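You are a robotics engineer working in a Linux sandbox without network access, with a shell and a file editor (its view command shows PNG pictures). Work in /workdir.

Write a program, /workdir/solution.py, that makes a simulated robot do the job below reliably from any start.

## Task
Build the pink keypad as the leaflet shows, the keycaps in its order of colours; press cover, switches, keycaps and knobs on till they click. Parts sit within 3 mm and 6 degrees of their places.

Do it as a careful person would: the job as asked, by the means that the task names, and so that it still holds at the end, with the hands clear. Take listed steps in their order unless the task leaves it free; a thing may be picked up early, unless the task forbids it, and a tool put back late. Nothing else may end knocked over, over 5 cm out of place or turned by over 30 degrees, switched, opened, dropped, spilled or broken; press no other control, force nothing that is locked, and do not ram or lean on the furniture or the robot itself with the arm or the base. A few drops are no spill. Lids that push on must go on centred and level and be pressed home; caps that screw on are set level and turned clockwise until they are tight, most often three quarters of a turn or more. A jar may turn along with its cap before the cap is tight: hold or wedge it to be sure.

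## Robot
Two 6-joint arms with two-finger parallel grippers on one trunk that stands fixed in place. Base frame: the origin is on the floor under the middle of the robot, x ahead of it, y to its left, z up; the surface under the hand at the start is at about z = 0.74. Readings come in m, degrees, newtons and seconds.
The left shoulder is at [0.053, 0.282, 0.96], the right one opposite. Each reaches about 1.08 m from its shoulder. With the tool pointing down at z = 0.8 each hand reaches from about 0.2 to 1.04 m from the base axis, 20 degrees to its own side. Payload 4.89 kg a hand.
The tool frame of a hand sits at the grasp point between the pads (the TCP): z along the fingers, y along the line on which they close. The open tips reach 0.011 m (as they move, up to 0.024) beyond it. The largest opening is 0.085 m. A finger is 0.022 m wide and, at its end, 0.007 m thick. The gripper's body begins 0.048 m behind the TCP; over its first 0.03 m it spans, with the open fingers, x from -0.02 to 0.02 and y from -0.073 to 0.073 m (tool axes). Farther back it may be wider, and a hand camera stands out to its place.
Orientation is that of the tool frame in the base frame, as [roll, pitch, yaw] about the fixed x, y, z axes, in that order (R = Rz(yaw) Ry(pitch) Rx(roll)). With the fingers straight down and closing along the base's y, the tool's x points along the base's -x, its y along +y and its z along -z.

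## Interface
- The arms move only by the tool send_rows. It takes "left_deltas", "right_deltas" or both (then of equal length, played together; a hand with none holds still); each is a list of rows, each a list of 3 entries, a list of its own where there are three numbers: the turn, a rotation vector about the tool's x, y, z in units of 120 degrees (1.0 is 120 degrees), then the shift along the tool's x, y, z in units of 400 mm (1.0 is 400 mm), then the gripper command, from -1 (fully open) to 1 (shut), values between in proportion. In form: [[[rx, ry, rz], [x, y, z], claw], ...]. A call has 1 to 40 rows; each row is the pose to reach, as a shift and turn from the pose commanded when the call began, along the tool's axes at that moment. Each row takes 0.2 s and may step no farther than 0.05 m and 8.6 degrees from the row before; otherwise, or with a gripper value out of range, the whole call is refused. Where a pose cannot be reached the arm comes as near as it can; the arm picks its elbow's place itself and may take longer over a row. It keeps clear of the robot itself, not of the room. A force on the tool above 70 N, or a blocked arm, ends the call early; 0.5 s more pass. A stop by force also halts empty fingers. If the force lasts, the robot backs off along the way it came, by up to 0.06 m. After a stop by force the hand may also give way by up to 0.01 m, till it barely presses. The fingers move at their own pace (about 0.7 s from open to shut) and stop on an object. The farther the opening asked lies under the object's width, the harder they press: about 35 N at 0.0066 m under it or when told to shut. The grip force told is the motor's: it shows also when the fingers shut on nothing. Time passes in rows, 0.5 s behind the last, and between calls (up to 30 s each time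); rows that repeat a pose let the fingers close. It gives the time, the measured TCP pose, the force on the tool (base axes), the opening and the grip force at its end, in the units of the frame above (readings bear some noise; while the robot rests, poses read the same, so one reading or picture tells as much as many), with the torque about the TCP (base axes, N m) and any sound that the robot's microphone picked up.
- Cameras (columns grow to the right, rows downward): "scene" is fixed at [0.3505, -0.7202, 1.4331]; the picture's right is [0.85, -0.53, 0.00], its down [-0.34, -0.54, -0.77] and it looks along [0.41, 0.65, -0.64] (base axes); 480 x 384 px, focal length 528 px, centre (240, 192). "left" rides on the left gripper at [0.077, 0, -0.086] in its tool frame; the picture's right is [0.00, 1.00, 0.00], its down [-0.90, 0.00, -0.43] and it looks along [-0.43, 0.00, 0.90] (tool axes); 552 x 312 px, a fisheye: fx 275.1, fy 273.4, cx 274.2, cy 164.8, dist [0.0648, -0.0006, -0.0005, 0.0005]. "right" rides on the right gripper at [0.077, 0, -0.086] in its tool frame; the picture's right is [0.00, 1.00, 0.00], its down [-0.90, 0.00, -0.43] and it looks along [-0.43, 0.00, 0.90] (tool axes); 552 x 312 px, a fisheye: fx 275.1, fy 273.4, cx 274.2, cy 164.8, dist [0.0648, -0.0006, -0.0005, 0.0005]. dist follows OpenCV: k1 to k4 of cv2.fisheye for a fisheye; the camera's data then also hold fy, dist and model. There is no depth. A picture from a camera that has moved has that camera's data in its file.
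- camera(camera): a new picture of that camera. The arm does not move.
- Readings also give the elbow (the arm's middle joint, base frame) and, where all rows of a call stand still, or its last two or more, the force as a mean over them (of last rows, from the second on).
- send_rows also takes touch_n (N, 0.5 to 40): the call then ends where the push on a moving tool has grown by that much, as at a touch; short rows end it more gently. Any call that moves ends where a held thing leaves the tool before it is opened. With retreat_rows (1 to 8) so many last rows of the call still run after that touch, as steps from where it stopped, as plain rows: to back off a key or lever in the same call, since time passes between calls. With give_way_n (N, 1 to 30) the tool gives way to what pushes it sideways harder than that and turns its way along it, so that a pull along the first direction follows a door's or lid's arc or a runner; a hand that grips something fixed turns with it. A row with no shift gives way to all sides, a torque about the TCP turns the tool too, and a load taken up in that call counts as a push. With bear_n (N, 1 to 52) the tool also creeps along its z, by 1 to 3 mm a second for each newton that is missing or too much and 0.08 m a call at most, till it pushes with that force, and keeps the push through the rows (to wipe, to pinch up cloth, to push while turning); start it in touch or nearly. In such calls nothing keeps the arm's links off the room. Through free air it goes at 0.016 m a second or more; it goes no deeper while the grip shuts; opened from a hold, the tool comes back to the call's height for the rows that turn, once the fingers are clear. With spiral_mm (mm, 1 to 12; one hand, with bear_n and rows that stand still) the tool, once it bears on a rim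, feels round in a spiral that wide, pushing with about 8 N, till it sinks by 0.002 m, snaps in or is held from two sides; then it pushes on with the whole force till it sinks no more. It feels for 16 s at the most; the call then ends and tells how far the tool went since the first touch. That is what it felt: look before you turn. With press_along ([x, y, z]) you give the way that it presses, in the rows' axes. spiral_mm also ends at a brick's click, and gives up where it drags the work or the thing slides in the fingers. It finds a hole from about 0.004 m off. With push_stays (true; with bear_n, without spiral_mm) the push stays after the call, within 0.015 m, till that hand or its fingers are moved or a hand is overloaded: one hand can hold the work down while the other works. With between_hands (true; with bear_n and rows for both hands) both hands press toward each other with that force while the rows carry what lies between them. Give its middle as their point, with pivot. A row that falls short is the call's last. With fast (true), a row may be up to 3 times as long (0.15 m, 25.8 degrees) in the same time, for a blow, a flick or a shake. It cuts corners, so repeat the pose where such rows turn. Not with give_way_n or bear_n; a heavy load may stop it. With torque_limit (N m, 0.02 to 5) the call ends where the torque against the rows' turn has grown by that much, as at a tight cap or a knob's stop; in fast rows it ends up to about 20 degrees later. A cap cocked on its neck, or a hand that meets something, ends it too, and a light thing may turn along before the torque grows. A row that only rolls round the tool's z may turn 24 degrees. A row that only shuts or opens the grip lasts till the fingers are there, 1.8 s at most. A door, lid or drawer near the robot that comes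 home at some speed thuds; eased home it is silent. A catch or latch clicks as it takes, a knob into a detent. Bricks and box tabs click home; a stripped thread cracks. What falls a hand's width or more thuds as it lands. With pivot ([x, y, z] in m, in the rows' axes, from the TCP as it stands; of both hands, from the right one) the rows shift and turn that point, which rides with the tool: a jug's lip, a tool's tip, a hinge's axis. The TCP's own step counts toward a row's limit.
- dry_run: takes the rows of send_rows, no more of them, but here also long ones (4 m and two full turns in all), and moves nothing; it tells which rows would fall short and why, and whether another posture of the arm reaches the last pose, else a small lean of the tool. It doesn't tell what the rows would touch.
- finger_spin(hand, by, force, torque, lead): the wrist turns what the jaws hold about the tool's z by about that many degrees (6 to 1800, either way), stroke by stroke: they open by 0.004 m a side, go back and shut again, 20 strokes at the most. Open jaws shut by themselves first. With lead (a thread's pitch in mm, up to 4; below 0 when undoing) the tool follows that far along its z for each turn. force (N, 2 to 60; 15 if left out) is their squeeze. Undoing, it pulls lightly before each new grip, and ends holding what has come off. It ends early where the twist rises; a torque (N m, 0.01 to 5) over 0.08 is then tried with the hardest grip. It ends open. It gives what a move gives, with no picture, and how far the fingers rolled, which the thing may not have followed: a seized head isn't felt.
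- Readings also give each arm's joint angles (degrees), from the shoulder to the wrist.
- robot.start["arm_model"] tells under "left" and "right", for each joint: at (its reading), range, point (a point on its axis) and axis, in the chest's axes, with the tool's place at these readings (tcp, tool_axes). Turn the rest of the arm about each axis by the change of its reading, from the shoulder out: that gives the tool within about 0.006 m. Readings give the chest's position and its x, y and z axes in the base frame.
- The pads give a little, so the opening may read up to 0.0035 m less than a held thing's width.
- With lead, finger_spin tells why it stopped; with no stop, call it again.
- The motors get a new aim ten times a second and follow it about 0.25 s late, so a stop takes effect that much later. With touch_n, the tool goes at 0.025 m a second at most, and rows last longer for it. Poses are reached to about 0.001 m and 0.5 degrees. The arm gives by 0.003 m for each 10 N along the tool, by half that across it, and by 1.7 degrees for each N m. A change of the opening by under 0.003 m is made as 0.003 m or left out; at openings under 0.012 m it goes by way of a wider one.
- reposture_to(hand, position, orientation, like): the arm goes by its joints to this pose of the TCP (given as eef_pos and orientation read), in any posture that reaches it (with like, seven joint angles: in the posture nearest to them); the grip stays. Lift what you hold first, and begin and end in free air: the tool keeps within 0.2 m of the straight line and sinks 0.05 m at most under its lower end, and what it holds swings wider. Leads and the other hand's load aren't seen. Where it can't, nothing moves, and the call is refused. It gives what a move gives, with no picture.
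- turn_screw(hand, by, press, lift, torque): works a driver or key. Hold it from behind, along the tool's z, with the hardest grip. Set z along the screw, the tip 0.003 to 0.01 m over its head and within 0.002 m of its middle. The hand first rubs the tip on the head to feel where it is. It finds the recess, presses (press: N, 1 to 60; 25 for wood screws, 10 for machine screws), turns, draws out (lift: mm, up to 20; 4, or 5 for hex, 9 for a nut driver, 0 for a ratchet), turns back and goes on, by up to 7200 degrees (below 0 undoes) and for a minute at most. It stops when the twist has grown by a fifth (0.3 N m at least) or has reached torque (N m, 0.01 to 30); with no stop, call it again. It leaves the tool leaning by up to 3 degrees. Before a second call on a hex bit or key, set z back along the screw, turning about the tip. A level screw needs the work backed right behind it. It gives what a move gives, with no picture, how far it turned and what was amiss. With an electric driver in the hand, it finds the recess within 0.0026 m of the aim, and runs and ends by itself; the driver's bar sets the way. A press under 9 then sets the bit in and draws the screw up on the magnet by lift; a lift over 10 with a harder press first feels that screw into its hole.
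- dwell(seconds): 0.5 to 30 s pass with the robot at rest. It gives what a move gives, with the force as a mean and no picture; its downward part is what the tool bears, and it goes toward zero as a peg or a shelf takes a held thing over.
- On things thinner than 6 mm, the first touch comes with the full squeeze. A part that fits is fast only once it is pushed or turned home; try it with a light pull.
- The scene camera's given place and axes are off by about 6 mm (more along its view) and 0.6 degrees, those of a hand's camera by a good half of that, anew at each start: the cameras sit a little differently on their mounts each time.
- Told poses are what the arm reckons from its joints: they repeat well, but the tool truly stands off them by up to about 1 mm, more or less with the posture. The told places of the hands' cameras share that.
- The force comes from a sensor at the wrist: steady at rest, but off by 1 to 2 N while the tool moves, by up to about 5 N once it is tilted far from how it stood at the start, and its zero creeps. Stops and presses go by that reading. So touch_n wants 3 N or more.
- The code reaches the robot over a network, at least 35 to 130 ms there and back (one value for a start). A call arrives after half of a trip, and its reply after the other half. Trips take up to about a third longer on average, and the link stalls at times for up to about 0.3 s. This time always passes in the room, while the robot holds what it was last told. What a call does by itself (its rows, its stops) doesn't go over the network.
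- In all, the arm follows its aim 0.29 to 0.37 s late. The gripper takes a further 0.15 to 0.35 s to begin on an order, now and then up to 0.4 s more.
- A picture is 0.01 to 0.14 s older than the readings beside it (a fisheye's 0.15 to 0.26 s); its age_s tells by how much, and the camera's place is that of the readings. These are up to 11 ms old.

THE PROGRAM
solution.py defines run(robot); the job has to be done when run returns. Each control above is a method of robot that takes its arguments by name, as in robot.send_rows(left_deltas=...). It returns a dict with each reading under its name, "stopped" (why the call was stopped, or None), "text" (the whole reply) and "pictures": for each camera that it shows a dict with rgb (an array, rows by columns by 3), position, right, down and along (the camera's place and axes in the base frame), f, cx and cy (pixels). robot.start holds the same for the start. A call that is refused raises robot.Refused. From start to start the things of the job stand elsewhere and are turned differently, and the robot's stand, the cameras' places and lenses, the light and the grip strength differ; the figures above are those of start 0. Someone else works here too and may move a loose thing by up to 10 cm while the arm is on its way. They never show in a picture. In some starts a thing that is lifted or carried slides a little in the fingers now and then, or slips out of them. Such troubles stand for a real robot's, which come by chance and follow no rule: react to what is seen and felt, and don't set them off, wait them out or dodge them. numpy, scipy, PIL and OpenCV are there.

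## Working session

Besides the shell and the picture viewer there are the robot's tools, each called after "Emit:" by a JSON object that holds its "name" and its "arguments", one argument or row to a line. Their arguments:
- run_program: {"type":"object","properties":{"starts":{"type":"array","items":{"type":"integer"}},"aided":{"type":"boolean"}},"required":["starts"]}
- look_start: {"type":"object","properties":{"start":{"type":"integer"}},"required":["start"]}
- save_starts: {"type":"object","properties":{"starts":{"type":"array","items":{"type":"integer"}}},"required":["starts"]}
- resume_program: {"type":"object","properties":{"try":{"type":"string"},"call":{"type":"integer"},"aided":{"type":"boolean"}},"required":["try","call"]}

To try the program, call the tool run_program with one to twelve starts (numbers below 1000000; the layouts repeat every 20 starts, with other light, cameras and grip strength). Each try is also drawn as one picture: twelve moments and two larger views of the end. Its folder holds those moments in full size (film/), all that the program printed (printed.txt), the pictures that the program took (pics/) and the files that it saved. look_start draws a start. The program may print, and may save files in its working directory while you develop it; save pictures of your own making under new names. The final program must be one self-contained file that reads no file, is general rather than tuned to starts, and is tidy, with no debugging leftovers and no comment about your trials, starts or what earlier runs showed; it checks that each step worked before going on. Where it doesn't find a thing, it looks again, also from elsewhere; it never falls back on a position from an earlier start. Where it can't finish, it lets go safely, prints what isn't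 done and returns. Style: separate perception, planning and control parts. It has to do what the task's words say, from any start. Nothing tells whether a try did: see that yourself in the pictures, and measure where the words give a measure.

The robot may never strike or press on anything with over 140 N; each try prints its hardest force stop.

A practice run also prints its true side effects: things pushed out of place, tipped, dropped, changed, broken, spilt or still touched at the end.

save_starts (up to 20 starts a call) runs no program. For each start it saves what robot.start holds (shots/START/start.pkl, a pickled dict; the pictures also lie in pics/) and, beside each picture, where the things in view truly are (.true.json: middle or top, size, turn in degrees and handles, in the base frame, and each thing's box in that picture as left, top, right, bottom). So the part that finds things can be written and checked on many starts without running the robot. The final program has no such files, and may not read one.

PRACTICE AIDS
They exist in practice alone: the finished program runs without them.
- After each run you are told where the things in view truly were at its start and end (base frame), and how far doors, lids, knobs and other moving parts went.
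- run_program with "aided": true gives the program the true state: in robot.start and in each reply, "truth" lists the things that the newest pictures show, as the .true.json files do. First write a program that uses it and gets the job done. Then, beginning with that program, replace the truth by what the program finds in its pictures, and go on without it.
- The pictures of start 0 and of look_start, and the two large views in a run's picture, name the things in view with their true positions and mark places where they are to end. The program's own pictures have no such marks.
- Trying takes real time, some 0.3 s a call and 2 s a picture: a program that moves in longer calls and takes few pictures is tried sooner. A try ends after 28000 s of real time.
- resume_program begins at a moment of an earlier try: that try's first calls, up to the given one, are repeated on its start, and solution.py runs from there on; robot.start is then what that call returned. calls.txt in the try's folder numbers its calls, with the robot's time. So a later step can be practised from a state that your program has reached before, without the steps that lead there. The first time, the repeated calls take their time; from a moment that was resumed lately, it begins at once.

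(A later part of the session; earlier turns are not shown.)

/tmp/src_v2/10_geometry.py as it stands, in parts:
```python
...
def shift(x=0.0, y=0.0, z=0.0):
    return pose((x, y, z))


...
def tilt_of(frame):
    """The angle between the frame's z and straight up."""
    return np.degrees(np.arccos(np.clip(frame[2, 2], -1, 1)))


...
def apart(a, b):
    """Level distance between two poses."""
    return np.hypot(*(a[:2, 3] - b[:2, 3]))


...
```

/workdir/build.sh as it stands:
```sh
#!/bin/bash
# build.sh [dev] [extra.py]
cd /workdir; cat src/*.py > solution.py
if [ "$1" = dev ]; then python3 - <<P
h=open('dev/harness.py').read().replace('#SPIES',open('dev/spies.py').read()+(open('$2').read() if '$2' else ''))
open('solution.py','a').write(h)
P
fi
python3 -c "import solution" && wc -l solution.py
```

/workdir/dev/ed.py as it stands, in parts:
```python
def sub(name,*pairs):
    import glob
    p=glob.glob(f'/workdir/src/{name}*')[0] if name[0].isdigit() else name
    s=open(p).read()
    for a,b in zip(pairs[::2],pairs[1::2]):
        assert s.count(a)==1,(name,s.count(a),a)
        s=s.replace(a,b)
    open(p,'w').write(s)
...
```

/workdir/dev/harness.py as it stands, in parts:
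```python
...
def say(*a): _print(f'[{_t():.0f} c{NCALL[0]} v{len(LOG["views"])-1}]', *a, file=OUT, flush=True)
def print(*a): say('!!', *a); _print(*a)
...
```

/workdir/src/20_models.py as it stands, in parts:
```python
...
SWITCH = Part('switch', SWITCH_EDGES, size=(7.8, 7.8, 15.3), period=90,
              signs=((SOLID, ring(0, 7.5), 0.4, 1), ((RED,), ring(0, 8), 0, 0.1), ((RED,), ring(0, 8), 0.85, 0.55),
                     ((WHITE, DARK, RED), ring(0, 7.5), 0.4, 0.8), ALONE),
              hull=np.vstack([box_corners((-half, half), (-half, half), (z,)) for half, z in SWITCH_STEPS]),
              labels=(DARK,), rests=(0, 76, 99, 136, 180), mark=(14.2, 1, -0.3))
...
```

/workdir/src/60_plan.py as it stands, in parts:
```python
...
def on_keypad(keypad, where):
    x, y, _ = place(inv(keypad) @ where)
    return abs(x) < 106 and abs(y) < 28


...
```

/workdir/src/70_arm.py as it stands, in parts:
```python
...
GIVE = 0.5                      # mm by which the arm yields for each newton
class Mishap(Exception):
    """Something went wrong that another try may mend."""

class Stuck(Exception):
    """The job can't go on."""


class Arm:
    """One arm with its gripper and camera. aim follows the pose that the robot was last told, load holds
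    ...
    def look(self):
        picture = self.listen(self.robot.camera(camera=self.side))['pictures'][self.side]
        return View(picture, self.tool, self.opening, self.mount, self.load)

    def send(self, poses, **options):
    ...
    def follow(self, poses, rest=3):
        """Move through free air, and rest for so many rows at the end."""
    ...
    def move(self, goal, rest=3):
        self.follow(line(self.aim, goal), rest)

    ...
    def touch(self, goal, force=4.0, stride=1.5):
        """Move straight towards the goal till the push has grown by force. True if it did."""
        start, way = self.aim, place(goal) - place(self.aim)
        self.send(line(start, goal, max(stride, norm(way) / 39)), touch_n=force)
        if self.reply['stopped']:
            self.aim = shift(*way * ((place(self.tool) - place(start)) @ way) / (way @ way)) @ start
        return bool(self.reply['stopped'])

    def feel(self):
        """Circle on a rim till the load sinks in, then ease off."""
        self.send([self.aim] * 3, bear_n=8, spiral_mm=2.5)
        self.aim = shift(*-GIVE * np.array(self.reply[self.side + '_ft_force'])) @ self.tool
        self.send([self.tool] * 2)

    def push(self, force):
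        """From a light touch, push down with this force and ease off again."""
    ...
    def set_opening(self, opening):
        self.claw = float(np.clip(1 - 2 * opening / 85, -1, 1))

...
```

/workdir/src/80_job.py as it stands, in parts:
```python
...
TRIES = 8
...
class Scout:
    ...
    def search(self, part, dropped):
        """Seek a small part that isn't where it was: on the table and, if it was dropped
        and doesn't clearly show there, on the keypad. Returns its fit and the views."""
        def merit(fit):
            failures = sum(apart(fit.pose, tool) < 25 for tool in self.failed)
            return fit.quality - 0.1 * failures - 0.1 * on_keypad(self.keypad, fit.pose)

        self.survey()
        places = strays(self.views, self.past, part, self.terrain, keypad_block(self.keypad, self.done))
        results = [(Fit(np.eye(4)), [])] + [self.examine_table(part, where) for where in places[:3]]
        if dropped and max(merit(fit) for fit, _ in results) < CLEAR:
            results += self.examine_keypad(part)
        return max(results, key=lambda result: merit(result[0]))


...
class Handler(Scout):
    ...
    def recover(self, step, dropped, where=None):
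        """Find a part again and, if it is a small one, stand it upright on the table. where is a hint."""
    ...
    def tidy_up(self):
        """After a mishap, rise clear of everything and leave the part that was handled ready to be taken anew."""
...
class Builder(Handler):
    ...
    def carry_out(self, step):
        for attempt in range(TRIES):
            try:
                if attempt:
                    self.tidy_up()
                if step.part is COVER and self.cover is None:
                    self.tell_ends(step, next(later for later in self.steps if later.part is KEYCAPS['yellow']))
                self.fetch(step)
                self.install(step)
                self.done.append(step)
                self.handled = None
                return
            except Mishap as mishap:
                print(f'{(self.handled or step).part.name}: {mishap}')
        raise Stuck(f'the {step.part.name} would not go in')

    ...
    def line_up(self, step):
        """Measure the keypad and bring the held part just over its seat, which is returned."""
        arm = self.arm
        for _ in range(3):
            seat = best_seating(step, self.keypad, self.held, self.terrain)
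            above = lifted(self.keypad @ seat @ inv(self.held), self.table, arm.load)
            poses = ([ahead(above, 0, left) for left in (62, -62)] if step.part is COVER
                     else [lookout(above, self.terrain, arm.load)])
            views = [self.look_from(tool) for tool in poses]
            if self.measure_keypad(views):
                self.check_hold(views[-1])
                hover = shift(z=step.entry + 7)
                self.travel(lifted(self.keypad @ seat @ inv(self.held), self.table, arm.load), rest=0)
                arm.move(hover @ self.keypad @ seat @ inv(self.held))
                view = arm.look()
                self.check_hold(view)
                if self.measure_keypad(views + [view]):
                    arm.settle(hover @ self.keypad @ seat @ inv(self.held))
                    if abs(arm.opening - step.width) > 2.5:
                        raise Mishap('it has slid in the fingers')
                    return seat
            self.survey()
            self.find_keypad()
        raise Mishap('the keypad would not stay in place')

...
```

```bash
cd /workdir && cat dev/harness.py dev/spies.py dev/rep.py dev/lib.py dev/ed.py; ls runs | tail -12; cat resume.sh; cat dev/resume.py | head -40
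```

```text
# ======== practice harness ========
import pickle, sys, time, traceback
np.set_printoptions(suppress=True, linewidth=200, precision=2)
LOG = dict(views=[], events=[]); B = [None]; T0 = time.time(); LAST_TRUTH = [[]]
def _t(): return B[0].arm.reply['time'] if B[0] else 0
OUT = open('trace.txt', 'w'); _print = print
def say(*a): _print(f'[{_t():.0f} c{NCALL[0]} v{len(LOG["views"])-1}]', *a, file=OUT, flush=True)
def print(*a): say('!!', *a); _print(*a)
NCALL = [0]
def _look(self):
    r = self.listen(self.robot.camera(camera=self.side)); NCALL[0] += 1
    picture = r['pictures'][self.side]; LAST_TRUTH[0] = r.get('truth') or []
    f = sys._getframe(1); names = []
    while f and f.f_code.co_name != 'run': names.append(f.f_code.co_name); f = f.f_back
    b = B[0]
    LOG['views'].append(dict(pic={**picture, 'rgb': cv2.imencode('.png', picture['rgb'])[1]}, tool=self.tool, opening=self.opening, load=self.load,
        tag='/'.join(n for n in names if n in ('survey','calibrate','find_keypad','read_leaflet','approach','grasp','line_up','install','look_from','inspect','check_laid','catches','set_down','examine','examine_keypad','pick_fallen')),
        done=len(b.done), keypad=b.keypad, held=b.held, truth=r.get('truth'), time=_t()))
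    return View(picture, self.tool, self.opening, self.mount, self.load)
Arm.look = _look
_send = Arm.send
def _send2(self, poses, **o):
    NCALL[0] += 1
    try: _send(self, poses, **o)
    finally:
        extra = [l[:110] for l in self.reply['text'].split('\n') if not l.startswith(('left', 'right', 'chest', 'time')) and 'by as much as was asked' not in l and 'stops so far' not in l]
        err = place(inv(poses[-1]) @ self.tool)
        LOG['events'].append((_t(), sys._getframe(1).f_code.co_name, sys._getframe(2).f_code.co_name, err, self.tool, self.opening, self.reply[self.side + '_ft_force'], o))
        if norm(err) > 8 and not o: say('TEXT', place(self.tool), heading(self.tool), tilt_of(self.tool), self.reply['text'][:300].replace('\n', ' '), self.reply[self.side + '_joint angles'])
        if o or extra or norm(err) > 3: say('   send', o, 'z %.1f' % self.tool[2, 3], 'err', err, 'F', self.reply[self.side + '_ft_force'], 'w %.1f' % self.opening, 'stop' if self.reply['stopped'] else '', *extra)
Arm.send = _send2
def rel(a, b):
    d = inv(a) @ b; return np.r_[place(d), rotation_vector(d)]
def spy(name, show, owner=None):
    f = getattr(owner, name) if owner else globals()[name]
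    def g(*a, **k):
        r = f(*a, **k)
        try: text = show(r, *a, **k)
        except Exception as e: text = 'spy error %r' % e
        if text is not None: say(name, text)
        return r
    setattr(owner, name, g) if owner else globals().__setitem__(name, g)
def true_near(p, name=''):
    T = [t for t in LAST_TRUTH[0] if name.split()[-1] in t['name']]
    if not T: return ''
    t = min(T, key=lambda t: norm(np.array(t['centre'][:2]) * 1e3 - p[:2, 3]))
    return f"true d{np.array(t['centre'][:2]) * 1e3 - p[:2, 3]} foot {t['foot_top_z'][0]} tilt {t['tilt']}"
_init = Builder.__init__
def _init2(self, robot): _init(self, robot); B[0] = self
Builder.__init__ = _init2
#SPIES
_run = run
def run(robot):
    try: _run(robot)
    except Exception: print(traceback.format_exc())
    finally:
        LOG['camera'] = B[0].arm.mount.camera; LOG['table'] = B[0].table
        pickle.dump(LOG, open('log.pkl', 'wb')); print('END done', len(B[0].done), 'real %.0f' % (time.time() - T0))
spy('calibrate', lambda r, v, p, g: f'{len(v)} views cam {rel(CAMERA_DRAWN, v[0].mount.camera)} ' + ('FAIL' if r is None else f'z {r[2,3]:.2f} tilt {tilt_of(r):.2f}'))
spy('read_order', lambda r, v: r)
spy('find_keypad', lambda r, b: f'{place(b.keypad)} {yaw_of(b.keypad):.2f} {true_near(b.keypad @ shift(y=-2.5), "case")}', Builder)
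spy('close_estimate', lambda r, v, p, g, t: p.name + (' NONE at %s' % place(g) if r is None else f' {place(r)} yaw {yaw_of(r):.1f} tilt {tilt_of(r):.1f} moved {apart(r, g):.1f} {true_near(r, p.name)}'))
spy('refit', lambda r, v, p, g: f'q {r.quality:.2f} d {rel(v[0].tool, r.pose)[:3] - rel(v[0].tool, g)[:3]} r {rel(g, r.pose)[3:]}' if len(v) == 1 else None)
spy('best_grip', lambda r, *a: f'yaw {heading(r[0]):.0f} makeshift {r[1]} strain {strain(r[0], a[3]):.0f}' if len(a[2]) == 1 else None)
spy('in_fingers', lambda r, s, seen: f'{place(seen)} w {B[0].arm.opening:.1f}')
spy('fit_held', lambda r, v, p, h: f'q {r.quality:.2f} n {len(r.points)} d {rel(h, r.pose)}')
_mk = Builder.measure_keypad
def _mk2(self, views, *a):
    old = self.keypad; r = _mk(self, views, *a)
    f = fit_edges(views[-1:], keypad_after(self.done).edges, self.keypad, (1, 1, 0, 0, 0, .5), (9, 9, .01, .05, .05, 9))
    say('measure_keypad', r, rel(old, self.keypad)[[0, 1, 2, 5]], f'last view q {f.quality:.2f} n {len(f.points)}', rel(self.keypad, f.pose)[[0, 1, 5]]); return r
Builder.measure_keypad = _mk2
spy('settle', lambda r, a, g: f'{rel(g, a.tool)}', Arm)
spy('touch', lambda r, a, g, *k, **kw: None if B[0].held is None or a.load is None else f'foot {(a.tool @ B[0].held)[2,3] - B[0].keypad[2,3] - B[0].steps[len(B[0].done)].seat[2,3]:.2f} over seat', Arm)
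spy('install', lambda r, b, s: f'=== {s.part.name} {s.seat[0,3]:.0f} done', Builder)
spy('catches', lambda r, b, s, c: f'{r} yaw {yaw_of(c):.0f}', Builder)
spy('fit_laid', lambda r, v, p, s: f'q {r[0].quality:.2f} err {r[1]:.1f} {rel(s, r[0].pose)}')
spy('press', lambda r, *a: r, Builder)
spy('survey', lambda r, b: '', Builder)
def true_all(p, name):
    T = [t for t in LAST_TRUTH[0] if name.split()[-1] in t['name'] and (name.split()[0] in t['name'])]
    if not T: return 'true?'
    t = min(T, key=lambda t: norm(np.array(t['centre']) * 1e3 - p))
    return f"true e{norm(np.array(t['centre']) * 1e3 - p):.0f} t{t['tilt']}"
def _ff(r, v, p, spots, loose=False, others=(), upright=True):
    if not upright: return None
    LOG.setdefault('fallen', []).append(dict(last=len(LOG['views']), n=len(v), part=p.name, spots=spots, loose=loose, others=others, pose=r.pose, q=r.quality))
    return f'{"K" if loose else "T"} q{r.quality:.2f} t{tilt_of(r.pose):.0f} {true_all(apply(r.pose, p.middle), p.name)} at {apply(r.pose, p.middle)}'
spy('fit_fallen', _ff)
spy('strays', lambda r, *a: f'{len(r)} {[place(w)[:2].round() for w in r]}')
spy('rescue_grips', lambda r, p, w, *a: f'w {r[0][1]:.1f} heading {heading(r[0][0]):.0f} lean {180 - tilt_of(r[0][0]):.0f} righting {righting(inv(r[0][0]) @ w)} mid {apply(inv(r[0][0]) @ w, p.middle)}')
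spy('fit_resting', lambda r, v, p, g, thorough: f'{p.name} q {r.quality:.2f} z {r.pose[2,3]:.0f} tilt {tilt_of(r.pose):.0f} {thorough}')
# rep.py RUNPREFIX [v]: one compact report for each try
import sys,glob,re
verbose=len(sys.argv)>2
for d in sorted(glob.glob(f'/workdir/runs/{sys.argv[1]}*')):
    out=[]
    for l in open(d+'/trace.txt'):
        m=re.match(r'\[(\d+) c(\d+) v(-?\d+)\] +(.*)',l)
        if not m: out.append(l.strip()[:150]+'\n'); continue
        t,c,v,x=m.groups()
        if 'injected' in x: continue
        if 'INJECT' in x: out.append(f'\n  INJ({x.split()[-1]} c{c})')
        elif x.startswith('!!'): out.append(f'<c{c} v{v}{x[2:90].replace("the fingers ","")}>')
        elif x.startswith('touch foot'):
            if verbose: out.append(x.split()[2][:-1])
        elif x.startswith('install'): out.append(''.join(w[:2] for w in x.split()[2:-2])+'|')
        elif 'spiral_mm' in x: out.append('SP')
        elif 'left the tool' in x: out.append(f'\n  DROP(c{c})')
        elif x.startswith('catches'): out.append(x.split()[1][0])
        elif x.startswith('press'): out.append('PRESS'+x.split()[1][0])
        elif x.startswith('fit_laid'): out.append('laid(%s %s)'%tuple(x.split()[2:5:2]))
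        elif 'NONE' in x: out.append(f'none(v{v})')
        elif x.startswith('measure_keypad False'): out.append(f'LOST(v{v})')
        elif x.startswith('calibrate') and 'FAIL' in x: out.append('CALFAIL')
        elif x.startswith('survey') and int(v)>10: out.append('S')
        elif x.startswith('fit_fallen'):
            w=x[11:].split(' at ')[0].replace('true ','/')
            if float(w.split()[1][1:])>.3: out.append('['+w.replace(' q0','').replace(' /','/')+f' v{v}]')
        elif x.startswith('strays'): out.append('n'+x.split()[1])
        elif x.startswith('fit_resting') and (float(x.split()[3])<.8 or float(x.split()[7])>3): out.append('rest(%s)'%' '.join(x.split()[1:8:2]))
    print(d.split('/')[-1],' '.join(out))
import glob,types,sys
sys.path[:0]=['/workdir/dev','/workdir']
def source(): return ''.join(open(f).read() for f in sorted(glob.glob('/workdir/src/*.py')))
exec(compile(source(),'solution','exec'))
from data import load,bgr,montage,pickle
def told_tool(pic):
    R=np.array([pic['right'],pic['down'],pic['along']]).T; U,_,V=np.linalg.svd(R)
    return pose(np.array(pic['position'])*1e3,U@V)@inv(CAMERA_DRAWN)
def mkview(d,mount,mode='told'):
    t=told_tool(d['pic']); e=pose(d['pose'][0]*1e3,d['pose'][1])
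    return View(d['pic'],{'told':t,'eef':e,'mix':pose(place(e),t[:3,:3])}[mode],d['w']*1e3,mount)
def mount_of(s):
    C=pickle.load(open('/workdir/dev/cal.pkl','rb'))[s].copy(); C[:3,3]*=1e3
    return Mount(CAMERA_DRAWN@C,2)
def overlay(v,edges,frame,sc=2,held=False,crop=None):
    im=cv2.resize(v.rgb[:,:,::-1],None,fx=sc,fy=sc,interpolation=cv2.INTER_CUBIC)
    P,px,n=visible_edges(v,edges,frame,v.clear(not held))
    for u in px: cv2.circle(im,tuple(np.round(((u+.5)*sc-.5)*8).astype(int)),7,(0,0,255),-1,cv2.LINE_AA,3)
    if crop: im=cv2.getRectSubPix(im,(crop[0]*sc,crop[1]*sc),tuple(map(float,v.project(place(frame)+[0,0,8])*sc)))
    return im
PAL=np.array([(0,0,0),(90,130,80),(255,255,255),(70,70,70),(60,60,255),(200,0,150),(160,40,0),(220,220,0),(0,255,0),(0,230,255),(0,110,190)],np.uint8)
def log(name):
    """name: run number or start suffix, e.g. '015_start20' or 20"""
    d=sorted(glob.glob(f'/workdir/runs/*_start{name}' if isinstance(name,int) else f'/workdir/runs/{name}*'))[-1]
    L=pickle.load(open(d+'/log.pkl','rb')); m=Mount(L['camera'],2); V=[]
    for e in L['views']:
        e['pic']['rgb']=cv2.imdecode(e['pic']['rgb'],1); V.append(View(e['pic'],e['tool'],e['opening'],m,e['load']))
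    return L,V
def rel(a,b):
    d=inv(a)@b; return np.r_[place(d),rotation_vector(d)]
def zoom(v,p,sc=4,n=64,g=.7):
    return cv2.getRectSubPix(cv2.resize((255*(v.rgb[:,:,::-1]/255)**g).astype(np.uint8),None,fx=sc,fy=sc,interpolation=cv2.INTER_CUBIC),(n*sc,n*sc),tuple(map(float,v.project(np.array(p,float))*sc)))
def sub(name,*pairs):
    import glob
    p=glob.glob(f'/workdir/src/{name}*')[0] if name[0].isdigit() else name
    s=open(p).read()
    for a,b in zip(pairs[::2],pairs[1::2]):
        assert s.count(a)==1,(name,s.count(a),a)
        s=s.replace(a,b)
    open(p,'w').write(s)
def between(name,a,b,new):
    import glob
    p=glob.glob(f'/workdir/src/{name}*')[0]; s=open(p).read()
    i=s.index(a); j=s.index(b,i) if b else len(s)
    open(p,'w').write(s[:i]+new+s[j:])
028_start48
028_start49
029_start50
029_start51
029_start52
029_start53
029_start54
029_start55
029_start56
029_start57
029_start58
029_start59
# resume.sh RUN FIRST LAST [extra]
cd /workdir; sed "s/RUN/$1/; s/FIRST/$2/g; s/LAST/$3/g" dev/resume_t.py > dev/resume.py; [ -n "$4" ] && cat $4 >> dev/resume.py; ./build.sh dev dev/resume.py
def _build(self):
    L = pickle.load(open('/workdir/runs/015_start20/log.pkl', 'rb')); arm = self.arm
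    arm.mount.camera, arm.mount.doubt = L['camera'], 2
    self.table = L['table']; arm.set_opening(arm.opening)
    def mk(e):
        return View({**e['pic'], 'rgb': cv2.imdecode(e['pic']['rgb'], 1)}, e['tool'], e['opening'], arm.mount, e['load'])
    past = [e for e in L['views'] if e['time'] <= arm.reply['time'] + .2]
    self.views = [mk(e) for e in past if 'survey' in e['tag']][-9:]; self.surveys = 1
    self.terrain = Terrain(self.views, self.table)
    self.keypad = [e for e in L['views'] if e['time'] > arm.reply['time']][0]['keypad']
    self.steps = steps_for(COLOURS); self.done = self.steps[:2]
    for step in self.steps[2:17]: self.carry_out(step)
Builder.build = _build
```

```bash
cd /workdir && for s in 51 57; do echo == $s; grep -n -B22 -A3 "did not go in" runs/029_start$s/trace.txt | cut -c1-260; done
```

```text
== 51
224-[695 c421 v106] refit q 0.58 d [-0.52  0.36  0.17] r [0.13 0.06 0.  ]
225-[697 c422 v106]    send {'touch_n': 5} z 766.8 err [ 0.11  0.11 -0.15] F [-0.2, -0.2, 0.2] w 29.1 
226-[699 c423 v106] in_fingers [ 0.14 -0.49 25.76] w 17.9
227-[703 c426 v107] measure_keypad True [-0.11 -0.12  0.29 -0.11] last view q 0.91 n 159 [ 0.01 -0.    0.  ]
228-[706 c429 v108] measure_keypad True [ 0.14  0.03 -0.28 -0.02] last view q 0.67 n 165 [-0.04  0.01  0.04]
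229-[708 c430 v108] settle [ 0.08 -0.03  0.13  0.1   0.1  -0.07]
230-[711 c431 v108]    send {'touch_n': 4.0} z 796.9 err [ 0.28  0.18 -4.87] F [-0.7, -0.4, 1.9] w 17.9 stop
231-[711 c431 v108] touch foot 0.87 over seat
232-[712 c432 v108]    send {'touch_n': 15} z 795.8 err [  0.39  -0.02 -10.4 ] F [-0.4, 0.0, 0.5] w 17.9 stop heard: snap
233-[712 c432 v108] touch foot -0.23 over seat
234-[715 c434 v108] install === green keycap 55 done
235-[719 c436 v109] close_estimate knob [ 370.33 -155.92  739.74] yaw 0.0 tilt 0.0 moved 0.3 
236-[719 c436 v109] best_grip yaw -90 makeshift 0 strain 0
237-[722 c439 v110] refit q 1.00 d [-0.34 -0.21  0.03] r [0. 0. 0.]
238-[724 c440 v110]    send {'touch_n': 5} z 767.5 err [0.52 0.07 0.8 ] F [-0.4, -0.1, 0.8] w 30.8 
239-[726 c441 v110] in_fingers [-0.47 -0.07 27.76] w 19.9
240-[734 c445 v111] measure_keypad True [0.13 0.14 0.19 0.26] last view q 0.79 n 104 [ 0.   -0.01 -0.01]
241-[738 c448 v112] measure_keypad True [ 0.17  0.16 -0.09  0.06] last view q 0.73 n 166 [ 0.25  0.03 -0.02]
242-[741 c450 v112] settle [ 0.14 -0.05 -0.07 -0.1  -0.    0.15]
243-[744 c451 v112]    send {'touch_n': 4.0} z 798.8 err [-0.07 -0.26 -7.67] F [-0.5, -0.3, 1.5] w 19.9 stop
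244-[744 c451 v112] touch foot 3.67 over seat
245-[762 c452 v112]    send {'bear_n': 8, 'spiral_mm': 2.5} z 798.5 err [ 1.19 -1.49  0.3 ] F [2.6, 4.9, 7.8] w 19.9  the right tool went since the first touch: [0.0011, -0.0014, 0.0]
246:[763 c453 v112] !! knob: it did not go in
247-[770 c458 v113]    send {'touch_n': 4.0} z 770.4 err [ 0.    0.33 -7.96] F [-0.1, -0.3, 1.0] w 19.9 stop
248-[770 c458 v113] touch foot -24.73 over seat
249-[793 c469 v117] fit_fallen T q0.75 t0 true? at [404.9  -25.55 748.16]
== 57
254-[790 c491 v135] refit q 1.00 d [-0.54 -0.16  0.09] r [0.05 0.   0.  ]
255-[792 c492 v135]    send {'touch_n': 5} z 768.0 err [ 0.42 -0.23  0.08] F [-0.7, 0.3, 0.0] w 31.6 
256-[794 c493 v135] in_fingers [-0.42  0.28 28.48] w 19.9
257-[801 c497 v136] measure_keypad True [ 0.36 -1.3   0.15  0.06] last view q 0.80 n 96 [-0.  0. -0.]
258-[804 c500 v137] measure_keypad True [ 0.06  0.11 -0.19  0.02] last view q 0.71 n 154 [ 0.15 -0.01 -0.08]
259-[810 c503 v137] settle [-0.27 -0.12 -0.06  0.2  -0.2  -0.11]
260-[814 c504 v137]    send {'touch_n': 4.0} z 796.2 err [-0.08 -0.24 -4.96] F [-1.0, -0.1, 1.4] w 19.9 stop
261-[814 c504 v137] touch foot 0.96 over seat
262-[816 c505 v137]    send {'touch_n': 20} z 791.1 err [-0.47 -0.31 -8.9 ] F [-3.8, -0.5, 18.7] w 19.9  heard: snap
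263-[816 c505 v137] touch foot -4.14 over seat
264-[820 c508 v137] install === knob -83 done
265-[822 c510 v138] close_estimate knob [672.26   6.73 740.3 ] yaw -0.0 tilt 0.0 moved 1.6 
266-[822 c510 v138] best_grip yaw 90 makeshift 0 strain 0
267-[826 c513 v139] refit q 0.93 d [ 0.16 -0.22  0.1 ] r [-0.07  0.    0.  ]
268-[829 c514 v139]    send {'touch_n': 5} z 768.6 err [-0.27 -0.24  0.26] F [-0.8, -0.2, 0.1] w 30.8 
269-[831 c515 v139] in_fingers [-0.43 -0.41 28.2 ] w 19.9
270-[840 c519 v140] measure_keypad True [-0.15  1.29  0.36 -0.02] last view q 0.82 n 97 [-0.01 -0.01  0.01]
271-[842 c522 v141] measure_keypad True [ 0.   -0.07 -0.15  0.01] last view q 0.71 n 154 [-0.06 -0.01 -0.06]
272-[850 c526 v141] settle [ 0.01  0.22 -0.03 -0.2   0.4  -0.12]
273-[852 c527 v141]    send {'touch_n': 4.0} z 805.1 err [ -0.16   0.03 -13.92] F [-1.1, 0.5, 0.9] w 19.9 stop
274-[852 c527 v141] touch foot 9.92 over seat
275-[856 c528 v141]    send {'bear_n': 8, 'spiral_mm': 2.5} z 796.8 err [-1.41 -0.06  8.3 ] F [-1.0, 0.0, 1.9] w 19.9 stop the right tool went since the first touch: [-0.0003, -0.0015, -0.0082] stopped in row 3 (right hand): it sank and bears again, or is held
276:[858 c529 v141] !! knob: it did not go in
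277-[866 c534 v142]    send {'touch_n': 4.0} z 768.4 err [ 0.26  0.25 -5.79] F [-0.7, 0.0, 0.6] w 19.9 stop
278-[866 c534 v142] touch foot -26.78 over seat
279-[883 c544 v146] fit_fallen T q0.75 t0 true? at [ 555.48 -228.59  747.88]
```

```bash
cd /workdir && grep -n -B12 -A50 -m1 "slipped out" runs/029_start50/trace.txt | cut -c1-240; python3 dev/rep.py 029 | sed 's/\(sw| \)\+/sw.. /g; s/\(..ke| \)\+/ke.. /g'
```

```text
91-[337 c205 v61] touch foot 1.87 over seat
92-[339 c206 v61]    send {'touch_n': 13} z 789.1 err [ 0.38 -0.06 -9.2 ] F [-0.2, 0.5, 1.3] w 14.5 stop heard: snap
93-[339 c206 v61] touch foot 0.57 over seat
94-[341 c208 v61] install === switch -33 done
95-[344 c210 v62] close_estimate switch [623.84 136.77 740.8 ] yaw 38.6 tilt 0.0 moved 0.6 true d[0.16 0.23] foot 0.74 tilt 0
96-[344 c210 v62] best_grip yaw 129 makeshift 0 strain 0
97-[347 c213 v63] refit q 0.63 d [ 0.93  0.22 -0.05] r [-0.04  0.04  0.88]
98-[349 c214 v63]    send {'touch_n': 5} z 770.3 err [ 0.15 -0.08  0.29] F [-0.6, 0.5, 0.0] w 25.2 
99-[351 c215 v63] in_fingers [-0.15  0.03 29.5 ] w 14.5
100-[355 c218 v64] measure_keypad True [ 0.1   0.01 -0.13 -0.  ] last view q 0.90 n 166 [-0. -0.  0.]
101-[358 c221 v65] measure_keypad True [ 0.02 -0.03  0.09 -0.02] last view q 0.84 n 169 [ 0.01 -0.02  0.01]
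102-[363 c224 v65]    send {} z 800.4 err [ 0.02 -0.07 -0.13] F [0.0, 0.2, 0.0] w 0.0 stop stopped in row 5 (right hand): the held thing left the tool; the commanded pose is now the measured one
103:[363 c224 v65] !! switch: it slipped out of the fingers
104-[386 c244 v74] survey 
105-[386 c244 v74] strays 5 [array([1030.,  178.]), array([1044.,  178.]), array([408., 148.]), array([802., 408.]), array([1038., -324.])]
106-[404 c252 v78] fit_fallen T q0.41 t0 true e1 t0 at [404.77 147.8  748.53]
107-[424 c261 v82] fit_fallen K q0.26 t1 true e14 t0 at [667.33  33.95 779.69]
108-[445 c270 v86] fit_fallen K q0.44 t9 true e2 t0 at [665.14  10.35 768.49]
109-[465 c279 v90] fit_fallen K q0.18 t119 true e42 t0 at [660.84 -31.23 764.49]
110-[471 c282 v91] close_estimate switch [404.89 147.74 741.11] yaw 21.1 tilt 0.0 moved 0.7 true d[0.11 0.26] foot 0.74 tilt 0
111-[471 c282 v91] best_grip yaw 111 makeshift 0 strain 0
112-[475 c285 v92] refit q 0.66 d [ 1.16 -0.1   0.01] r [-0.01 -0.04  0.4 ]
113-[477 c286 v92]    send {'touch_n': 5} z 770.4 err [-0.66  0.16  0.5 ] F [0.0, 0.6, 0.9] w 25.2 
114-[479 c287 v92] in_fingers [ 0.61 -0.17 29.29] w 14.5
115-[482 c290 v93] measure_keypad True [-0.15 -0.25  0.04 -0.  ] last view q 0.83 n 153 [-0.  0. -0.]
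116-[485 c292 v93]    send {} z 804.2 err [ 0.37  0.35 -4.1 ] F [-2.5, -0.9, 9.4] w 14.5  heard: snap
117-[485 c293 v94] measure_keypad True [0.16 0.1  0.06 0.09] last view q 0.85 n 171 [ 0.09  0.15 -0.12]
118-[487 c294 v94]    send {} z 804.1 err [-0.27 -0.22 -3.94] F [-4.3, -1.7, 18.1] w 14.5 
119-[489 c295 v94]    send {} z 804.1 err [-0.38 -0.31 -3.94] F [-6.2, -2.5, 25.8] w 14.5 
120-[491 c296 v94]    send {} z 803.9 err [-0.19 -0.43 -3.74] F [-6.9, -1.9, 32.8] w 14.5 
121-[492 c297 v94]    send {} z 803.7 err [-0.29 -0.42 -3.54] F [-6.3, -1.3, 38.1] w 14.5 
122-[492 c297 v94] settle [-0.29 -0.42 -3.54  0.3  -0.3  -0.18]
123-[494 c298 v94]    send {'touch_n': 4.0} z 803.7 err [ -0.25  -0.32 -19.54] F [-0.4, 1.5, 3.7] w 14.5 stop
124-[494 c298 v94] touch foot 15.54 over seat
125-[511 c299 v94]    send {'bear_n': 8, 'spiral_mm': 2.5} z 803.8 err [ 1.69  1.62 -0.12] F [2.1, -2.5, 8.8] w 14.5  the right tool went since the first touch: [-0.0016, -0.0014, 0.0]
126-[512 c300 v94] !! switch: it did not go in
127-[515 c302 v94]    send {} z 824.1 err [ 2.47  1.65 -1.91] F [0.1, 0.6, -0.1] w 14.1 
128-[519 c305 v95]    send {'touch_n': 4.0} z 773.0 err [-0.21 -0.31 -8.82] F [-0.2, 0.6, 1.4] w 14.1 stop
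129-[519 c305 v95] touch foot -15.16 over seat
130-[540 c316 v99] fit_fallen T q0.37 t0 true e1 t0 at [560.3   30.51 748.53]
131-[544 c318 v100] close_estimate switch [560.2   30.37 741.17] yaw -7.6 tilt 0.0 moved 0.2 true d[-0.2  -0.37] foot 0.74 tilt 0
132-[544 c318 v100] best_grip yaw 82 makeshift 0 strain 0
133-[548 c321 v101] refit q 0.74 d [ 1.49 -0.17 -0.05] r [-0.04 -0.03  1.23]
134-[550 c322 v101]    send {'touch_n': 5} z 771.4 err [ 0.2   0.17 -0.44] F [0.1, 0.4, 0.5] w 26.0 
135-[552 c323 v101] in_fingers [-0.3  -0.07 30.13] w 14.5
136-[554 c326 v102] measure_keypad True [-0.35  0.07  0.04 -0.05] last view q 0.79 n 150 [-0.   -0.    0.01]
137-[557 c328 v102]    send {} z 804.7 err [-0.3  -0.3  -3.66] F [-2.2, -0.8, 7.3] w 14.5 
138-[557 c329 v103] measure_keypad True [ 0.    0.22 -0.05  0.15] last view q 0.86 n 171 [ 0.03  0.22 -0.19]
139-[559 c330 v103]    send {} z 804.6 err [-0.29 -0.   -3.61] F [-4.8, -2.5, 15.7] w 14.5 
140-[561 c331 v103]    send {} z 804.6 err [-0.12 -0.32 -3.61] F [-3.9, -1.1, 20.8] w 14.5 
141-[562 c332 v103]    send {} z 804.4 err [-0.41 -0.19 -3.41] F [-5.7, -1.5, 28.7] w 14.5 
142-[564 c333 v103] settle [-0.14 -0.42 -2.71 -0.1   0.1  -0.08]
143-[565 c334 v103]    send {'touch_n': 4.0} z 803.7 err [  0.04  -0.24 -18.71] F [-0.2, 1.8, 2.6] w 14.5 stop
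144-[565 c334 v103] touch foot 14.71 over seat
145-[583 c335 v103]    send {'bear_n': 8, 'spiral_mm': 2.5} z 803.9 err [ 1.44  2.06 -0.19] F [0.7, -3.7, 9.0] w 14.5  the right tool went since the first touch: [-0.0017, -0.001, 0.0]
146-[584 c336 v103] !! switch: it did not go in
147-[591 c341 v104]    send {'touch_n': 4.0} z 770.4 err [-0.69 -0.05 -5.37] F [-0.2, 0.9, 0.8] w 14.5 stop
148-[591 c341 v104] touch foot -18.59 over seat
149-[613 c352 v108] fit_fallen T q0.36 t0 true e1 t0 at [560.17  30.6  748.53]
150-[617 c354 v109] close_estimate switch [560.02  30.25 741.3 ] yaw 83.7 tilt 0.0 moved 0.4 true d[-0.02 -0.25] foot 0.74 tilt 0
151-[617 c354 v109] best_grip yaw 84 makeshift 0 strain 0
152-[620 c357 v110] refit q 0.74 d [ 1.23  0.06 -0.1 ] r [0.03 0.   0.27]
153-[622 c358 v110]    send {'touch_n': 5} z 771.2 err [ 0.07  0.22 -0.12] F [0.3, 0.3, -0.2] w 25.6 
029_start50 laid(0.75 1.7) ba| rest(board 0.91 750 6) rest(board 0.82 750 5) laid(0.60 1.1) bo| F T co| sw.. 
  DROP(c224) <c224 v65 switch: it slipped out of the fingers> S n5 [T.41 t0/e1 t0 v78] [K.44 t9/e2 t0 v86] SP <c300 v94 switch: it did not go in> [T.37 t0/e1 t0 v99] SP <c336 v103 switch: it did not go in> [T.36 t0/e1 t0 v108] SP <c372 v112 switch: it did not go in> [T.37 t0/e1 t0 v117] SP <c408 v121 switch: it did not go in> [T.36 t0/e1 t0 v126] SP <c442 v130 switch: it did not go in> [T.35 t0/e1 t0 v135] SP <c476 v139 switch: it did not go in> [T.39 t0/e1 t0 v144] SP <c510 v148 switch: it did not go in> <c510 v148 Stopped because the switch would not go in. Not done: switch, switch, switch, switch, w> <c518 v149 END done 5 real 540>
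029_start51 laid(0.88 1.7) ba| rest(board 0.88 752 8) rest(board 0.16 769 19) none(v33) rest(board 0.29 752 16) rest(board 0.27 786 23) S laid(0.63 0.8) bo| F T PRESST co| SP sw.. ke.. SP <c453 v112 knob: it did not go in> [T.75 t0 true? v117] kn| kn| <c517 v129 END done 17 real 518>
029_start52 laid(0.84 1.0) ba| laid(0.65 1.7) bo| rest(cover 0.66 740 1) F T rest(cover 0.66 740 1) co| sw.. SP sw.. none(v87) none(v88) ke.. kn| kn| <c480 v124 END done 17 real 429>
029_start53 laid(0.89 0.7) ba| laid(0.70 1.3) bo| F T PRESST co| sw.. SP sw.. SP sw.. none(v74) none(v75) ke.. kn| kn| <c471 v111 END done 17 real 441>
029_start54 laid(0.79 0.4) ba| rest(board 0.87 753 8) rest(board 0.87 752 7) laid(0.64 0.9) bo| T F PRESST co| SP sw.. SP sw.. none(v75) none(v76) ke.. kn| kn| <c467 v112 END done 17 real 439>
029_start55 laid(0.80 0.6) ba| laid(0.69 1.4) bo| F T co| sw.. SP sw.. SP sw.. none(v78) ke.. kn| kn| <c482 v114 END done 17 real 442>
029_start56 laid(0.85 0.8) ba| laid(0.61 0.7) bo| T F co| SP sw.. SP sw.. SP sw.. none(v72) none(v73) ke.. kn| kn| <c465 v109 END done 17 real 442>
029_start57 laid(0.76 1.0) ba| rest(board 0.78 744 2) laid(0.64 1.9) bo| rest(cover 0.72 739 0) T F rest(cover 0.72 739 0) rest(cover 0.77 740 0) co| SP sw.. SP sw.. none(v82) none(v83) none(v84) S none(v94) 
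  DROP(c343) <c343 v96 white keycap: it slipped out of the fingers> S n7 [T.66 t0/e0 t0 v109] ke.. kn| SP <c529 v141 knob: it did not go in> [T.75 t0 true? v146] kn| <c574 v154 END done 17 real 523>
029_start58 laid(0.81 0.5) ba| laid(0.63 0.8) bo| F T co| SP sw.. SP sw.. ke.. 
  DROP(c354) <c354 v88 purple keycap: it slipped out of the fingers> S n1 [T.66 t180/e1 t180 v101] [T.60 t90/e1 t90 v106] [T.60 t0/e1 t0 v114] ke.. kn| kn| <c556 v142 END done 17 real 533>
029_start59 SP laid(0.84 0.7) ba| laid(0.63 1.0) bo| T F co| sw.. SP sw.. SP sw.. ke.. kn| kn| <c460 v107 END done 17 real 439>
```

```bash
cd /workdir && cat > /tmp/ks.py <<'E'
import glob,re,collections
R=collections.defaultdict(list)
for d in sorted(glob.glob('runs/02[2-9]*')):
    try: L=open(d+'/trace.txt').read().split('\n')
    except: continue
    kind='?'
    for l in L:
        m=re.search(r'!! (INJECT (\w+)|(?:\w+ )?(\w+): it slipped)',l)
        if m: kind=m.group(2) or m.group(3)
        m=re.search(r'fit_fallen ([KT]) q([\d.]+) t(\d+) true(\?| e(\d+) t(\d+))',l)
        if m:
            e=m.group(5); R[kind,m.group(1),'?' if e is None else 'true' if int(e)<7 else 'false'].append(float(m.group(2)))
for k in sorted(R): print(k,len(R[k]),sorted(R[k],reverse=k[2]!='true')[:22])
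E
python3 /tmp/ks.py; grep -h "spiral_mm" runs/029*/trace.txt | cut -c1-300 | head -8; grep -h -m2 -A8 "spiral" runs/029_start57/calls.txt | cut -c1-300 | head
```

```text
('?', 'K', '?') 18 [0.37, 0.37, 0.37, 0.36, 0.36, 0.36, 0.35, 0.35, 0.35, 0.35, 0.34, 0.34, 0.34, 0.34, 0.34, 0.33, 0.33, 0.32]
('?', 'T', '?') 17 [0.75, 0.37, 0.37, 0.36, 0.35, 0.34, 0.33, 0.33, 0.33, 0.32, 0.31, 0.31, 0.31, 0.3, 0.3, 0.28, 0.26]
('?', 'T', 'false') 3 [0.73, 0.37, 0.1]
('?', 'T', 'true') 3 [0.34, 0.34, 0.6]
('battery', 'K', 'false') 22 [0.47, 0.45, 0.45, 0.43, 0.42, 0.27, 0.27, 0.27, 0.26, 0.26, 0.26, 0.25, 0.24, 0.23, 0.23, 0.22, 0.22, 0.22, 0.2, 0.2, 0.2, 0.14]
('battery', 'K', 'true') 5 [0.56, 0.6, 0.6, 0.61, 0.63]
('battery', 'T', 'false') 17 [0.49, 0.49, 0.23, 0.22, 0.22, 0.22, 0.22, 0.22, 0.19, 0.19, 0.19, 0.19, 0.19, 0.19, 0.18, 0.18, 0.18]
('battery', 'T', 'true') 10 [0.45, 0.52, 0.53, 0.64, 0.64, 0.65, 0.66, 0.66, 0.66, 0.67]
('cover', 'K', '?') 15 [0.42, 0.4, 0.39, 0.39, 0.39, 0.39, 0.39, 0.38, 0.36, 0.35, 0.18, 0.18, 0.18, 0.18, 0.17]
('cover', 'T', '?') 22 [0.57, 0.56, 0.55, 0.55, 0.54, 0.54, 0.54, 0.53, 0.53, 0.52, 0.47, 0.45, 0.45, 0.44, 0.38, 0.33, 0.33, 0.33, 0.33, 0.32, 0.29, 0.29]
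('cover', 'T', 'false') 3 [0.47, 0.27, 0.22]
('keycap', 'K', 'false') 6 [0.09, 0.08, 0.08, 0.08, 0.07, 0.07]
('keycap', 'T', '?') 1 [0.75]
('keycap', 'T', 'false') 2 [0.06, 0.06]
('keycap', 'T', 'true') 30 [0.54, 0.57, 0.58, 0.6, 0.6, 0.62, 0.62, 0.62, 0.64, 0.66, 0.66, 0.66, 0.68, 0.7, 0.71, 0.71, 0.71, 0.72, 0.72, 0.72, 0.73, 0.73]
('knob', 'K', '?') 75 [0.62, 0.49, 0.48, 0.47, 0.46, 0.45, 0.45, 0.44, 0.44, 0.42, 0.42, 0.42, 0.4, 0.39, 0.37, 0.37, 0.36, 0.36, 0.35, 0.35, 0.35, 0.34]
('knob', 'K', 'false') 62 [0.57, 0.55, 0.55, 0.53, 0.53, 0.53, 0.52, 0.52, 0.51, 0.51, 0.51, 0.5, 0.49, 0.49, 0.48, 0.48, 0.48, 0.48, 0.47, 0.47, 0.47, 0.46]
('knob', 'K', 'true') 1 [0.67]
('knob', 'T', '?') 109 [0.9, 0.82, 0.82, 0.81, 0.77, 0.77, 0.76, 0.75, 0.75, 0.75, 0.74, 0.74, 0.73, 0.73, 0.73, 0.73, 0.72, 0.72, 0.61, 0.6, 0.58, 0.58]
('knob', 'T', 'false') 82 [0.44, 0.42, 0.42, 0.42, 0.39, 0.32, 0.32, 0.3, 0.25, 0.24, 0.24, 0.23, 0.23, 0.23, 0.23, 0.23, 0.22, 0.22, 0.22, 0.22, 0.22, 0.22]
('knob', 'T', 'true') 7 [0.4, 0.51, 0.53, 0.63, 0.64, 0.66, 0.67]
('switch', 'K', 'false') 34 [0.29, 0.29, 0.29, 0.29, 0.29, 0.28, 0.28, 0.28, 0.28, 0.27, 0.27, 0.27, 0.27, 0.27, 0.26, 0.26, 0.26, 0.26, 0.26, 0.26, 0.26, 0.25]
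('switch', 'K', 'true') 11 [0.44, 0.49, 0.52, 0.65, 0.67, 0.68, 0.68, 0.69, 0.69, 0.71, 0.71]
('switch', 'T', 'false') 23 [0.18, 0.17, 0.17, 0.16, 0.14, 0.14, 0.14, 0.14, 0.13, 0.13, 0.13, 0.13, 0.12, 0.12, 0.12, 0.12, 0.12, 0.12, 0.11, 0.11, 0.11, 0.08]
('switch', 'T', 'true') 24 [0.35, 0.36, 0.36, 0.37, 0.37, 0.39, 0.41, 0.43, 0.43, 0.44, 0.44, 0.44, 0.44, 0.44, 0.44, 0.45, 0.45, 0.47, 0.47, 0.47, 0.47, 0.48]
[511 c299 v94]    send {'bear_n': 8, 'spiral_mm': 2.5} z 803.8 err [ 1.69  1.62 -0.12] F [2.1, -2.5, 8.8] w 14.5  the right tool went since the first touch: [-0.0016, -0.0014, 0.0]
[583 c335 v103]    send {'bear_n': 8, 'spiral_mm': 2.5} z 803.9 err [ 1.44  2.06 -0.19] F [0.7, -3.7, 9.0] w 14.5  the right tool went since the first touch: [-0.0017, -0.001, 0.0]
[656 c371 v112]    send {'bear_n': 8, 'spiral_mm': 2.5} z 803.8 err [ 1.74 -1.59  0.02] F [1.7, -0.3, 8.1] w 14.5  the right tool went since the first touch: [0.0003, -0.0016, 0.0]
[728 c407 v121]    send {'bear_n': 8, 'spiral_mm': 2.5} z 803.7 err [ 2.24 -0.57 -0.11] F [2.7, 1.0, 8.3] w 14.5  the right tool went since the first touch: [0.0008, -0.0018, 0.0]
[797 c441 v130]    send {'bear_n': 8, 'spiral_mm': 2.5} z 804.4 err [ 1.84 -0.61  0.01] F [2.8, 0.3, 8.2] w 14.5  the right tool went since the first touch: [0.0002, -0.002, 0.0]
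[866 c475 v139]    send {'bear_n': 8, 'spiral_mm': 2.5} z 804.2 err [ 1.63 -0.69  0.09] F [2.8, 0.9, 8.0] w 14.5  the right tool went since the first touch: [0.0006, -0.002, 0.0]
[936 c509 v148]    send {'bear_n': 8, 'spiral_mm': 2.5} z 804.7 err [ 0.54  1.25 -0.2 ] F [1.0, -2.5, 7.8] w 14.5  the right tool went since the first touch: [-0.0018, -0.0004, 0.0]
[360 c205 v64]    send {'bear_n': 8, 'spiral_mm': 2.5} z 788.7 err [ 0.31 -0.21  3.5 ] F [1.0, 0.0, 1.1] w 14.3 stop the right tool went since the first touch: [0.0, -0.0003, -0.0034] heard: snap stopped in row 3 (right hand): it sank and bears again, or is held from two sides; the commanded pose is
```

```bash
cd /workdir && cp -r src /tmp/src_v3 && cat > /tmp/e.py <<'E'
import sys; sys.path.insert(0,'dev')
from ed import *
sub('70_arm','''        self.send([self.aim] * 3, bear_n=8, spiral_mm=2.5)
        self.aim = shift(*-GIVE * np.array(self.reply[self.side + '_ft_force'])) @ self.tool
        self.send([self.tool] * 2)
''','''        self.send([self.aim] * 3, bear_n=8, spiral_mm=2.5)
        if not self.reply['stopped']:
            self.aim = shift(*-GIVE * np.array(self.reply[self.side + '_ft_force'])) @ self.tool
            self.send([self.tool] * 2)
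''','''class Stuck(Exception):''','''class Blocked(Mishap):
    """Something lies where a part is to go."""


class Stuck(Exception):''')
sub('80_job','''        """Seek a small part that isn't where it was: on the table and, if it was dropped
        and doesn't clearly show there, on the keypad. Returns its fit and the views."""
        def merit(fit):
            failures = sum(apart(fit.pose, tool) < 25 for tool in self.failed)
            return fit.quality - 0.1 * failures - 0.1 * on_keypad(self.keypad, fit.pose)
''','''        """Seek a small part that isn't where it was: on the table and, if it was dropped and doesn't clearly
        show there, on the keypad. A switch that stands upright may be another one. Returns its fit and the views."""
        def merit(fit):
            failures = sum(apart(fit.pose, tool) < 25 for tool in self.failed)
            doubt = 0.1 if on_keypad(self.keypad, fit.pose) else 0.15 * (part is SWITCH and tilt_of(fit.pose) < 20)
            return fit.quality - 0.1 * failures - doubt
''','''        for attempt in range(TRIES):
            try:
                if attempt:
                    self.tidy_up()
''','''        trouble = None
        for _ in range(TRIES):
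            try:
                if trouble:
                    self.tidy_up()
                if isinstance(trouble, Blocked):
                    self.recover(step, dropped=True)
''','''                print(f'{(self.handled or step).part.name}: {mishap}')
''','''                trouble = mishap
                print(f'{(self.handled or step).part.name}: {mishap}')
''','''                arm.move(hover @ self.keypad @ seat @ inv(self.held))
                view = arm.look()
''','''                if arm.touch(hover @ self.keypad @ seat @ inv(self.held), 6, stride=4):
                    raise Blocked('something lies in its seat')
                arm.move(hover @ self.keypad @ seat @ inv(self.held), rest=1)
                view = arm.look()
''')
E
python3 /tmp/e.py; grep -n "def line_up" -A28 src/80_job.py; cat dev/x3.py | head -5
```

```text
390:    def line_up(self, step):
391-        """Measure the keypad and bring the held part just over its seat, which is returned."""
392-        arm = self.arm
393-        for _ in range(3):
394-            seat = best_seating(step, self.keypad, self.held, self.terrain)
395-            above = lifted(self.keypad @ seat @ inv(self.held), self.table, arm.load)
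396-            poses = ([ahead(above, 0, left) for left in (62, -62)] if step.part is COVER
397-                     else [lookout(above, self.terrain, arm.load)])
398-            views = [self.look_from(tool) for tool in poses]
399-            if self.measure_keypad(views):
400-                self.check_hold(views[-1])
401-                hover = shift(z=step.entry + 7)
402-                self.travel(lifted(self.keypad @ seat @ inv(self.held), self.table, arm.load), rest=0)
403-                if arm.touch(hover @ self.keypad @ seat @ inv(self.held), 6, stride=4):
404-                    raise Blocked('something lies in its seat')
405-                arm.move(hover @ self.keypad @ seat @ inv(self.held), rest=1)
406-                view = arm.look()
407-                self.check_hold(view)
408-                if self.measure_keypad(views + [view]):
409-                    arm.settle(hover @ self.keypad @ seat @ inv(self.held))
410-                    if abs(arm.opening - step.width) > 2.5:
411-                        raise Mishap('it has slid in the fingers')
412-                    return seat
413-            self.survey()
414-            self.find_keypad()
415-        raise Mishap('the keypad would not stay in place')
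416-
417-    def install(self, step):
418-        arm = self.arm
SEED = 1; CHANCE = dict(battery=.25, board=.2, cover=.15, switch=.2, keycap=.2, knob=.4)
RNG = [None]; PLAN = {}
_travel = Builder.travel
def _travel2(self, goal, rest=3):
    arm = self.arm
```

```bash
cd /workdir && cat > dev/x5.py <<'E'
SEED = 5; CHANCE = dict(battery=.4, board=.35, cover=.35, switch=.25, keycap=.2, knob=.5)
RNG = [None]; PLAN = {}
_settle = Arm.settle
def _settle2(arm, goal):
    self = B[0]
    if RNG[0] is None:
        RNG[0] = np.random.default_rng(int(arm.robot.start['pictures']['right']['f'] * 1000) + SEED)
    rng = RNG[0]; key = (len(self.done), self.handled.part.name)
    kind = self.handled.part.name.split()[-1]
    if not PLAN.get(key) and rng.random() < CHANCE[kind]:
        PLAN[key] = True
        if rng.random() < .5: _settle(arm, goal)
        load, arm.load = arm.load, None
        arm.set_opening(arm.opening + 8); arm.follow([arm.aim] * 4, 0)
        arm.parted = arm.tool; say('!! INJECT', kind)
        raise Mishap('injected')
    _settle(arm, goal)
Arm.settle = _settle2
E
./build.sh dev dev/x5.py
```

```text
1915 solution.py
```

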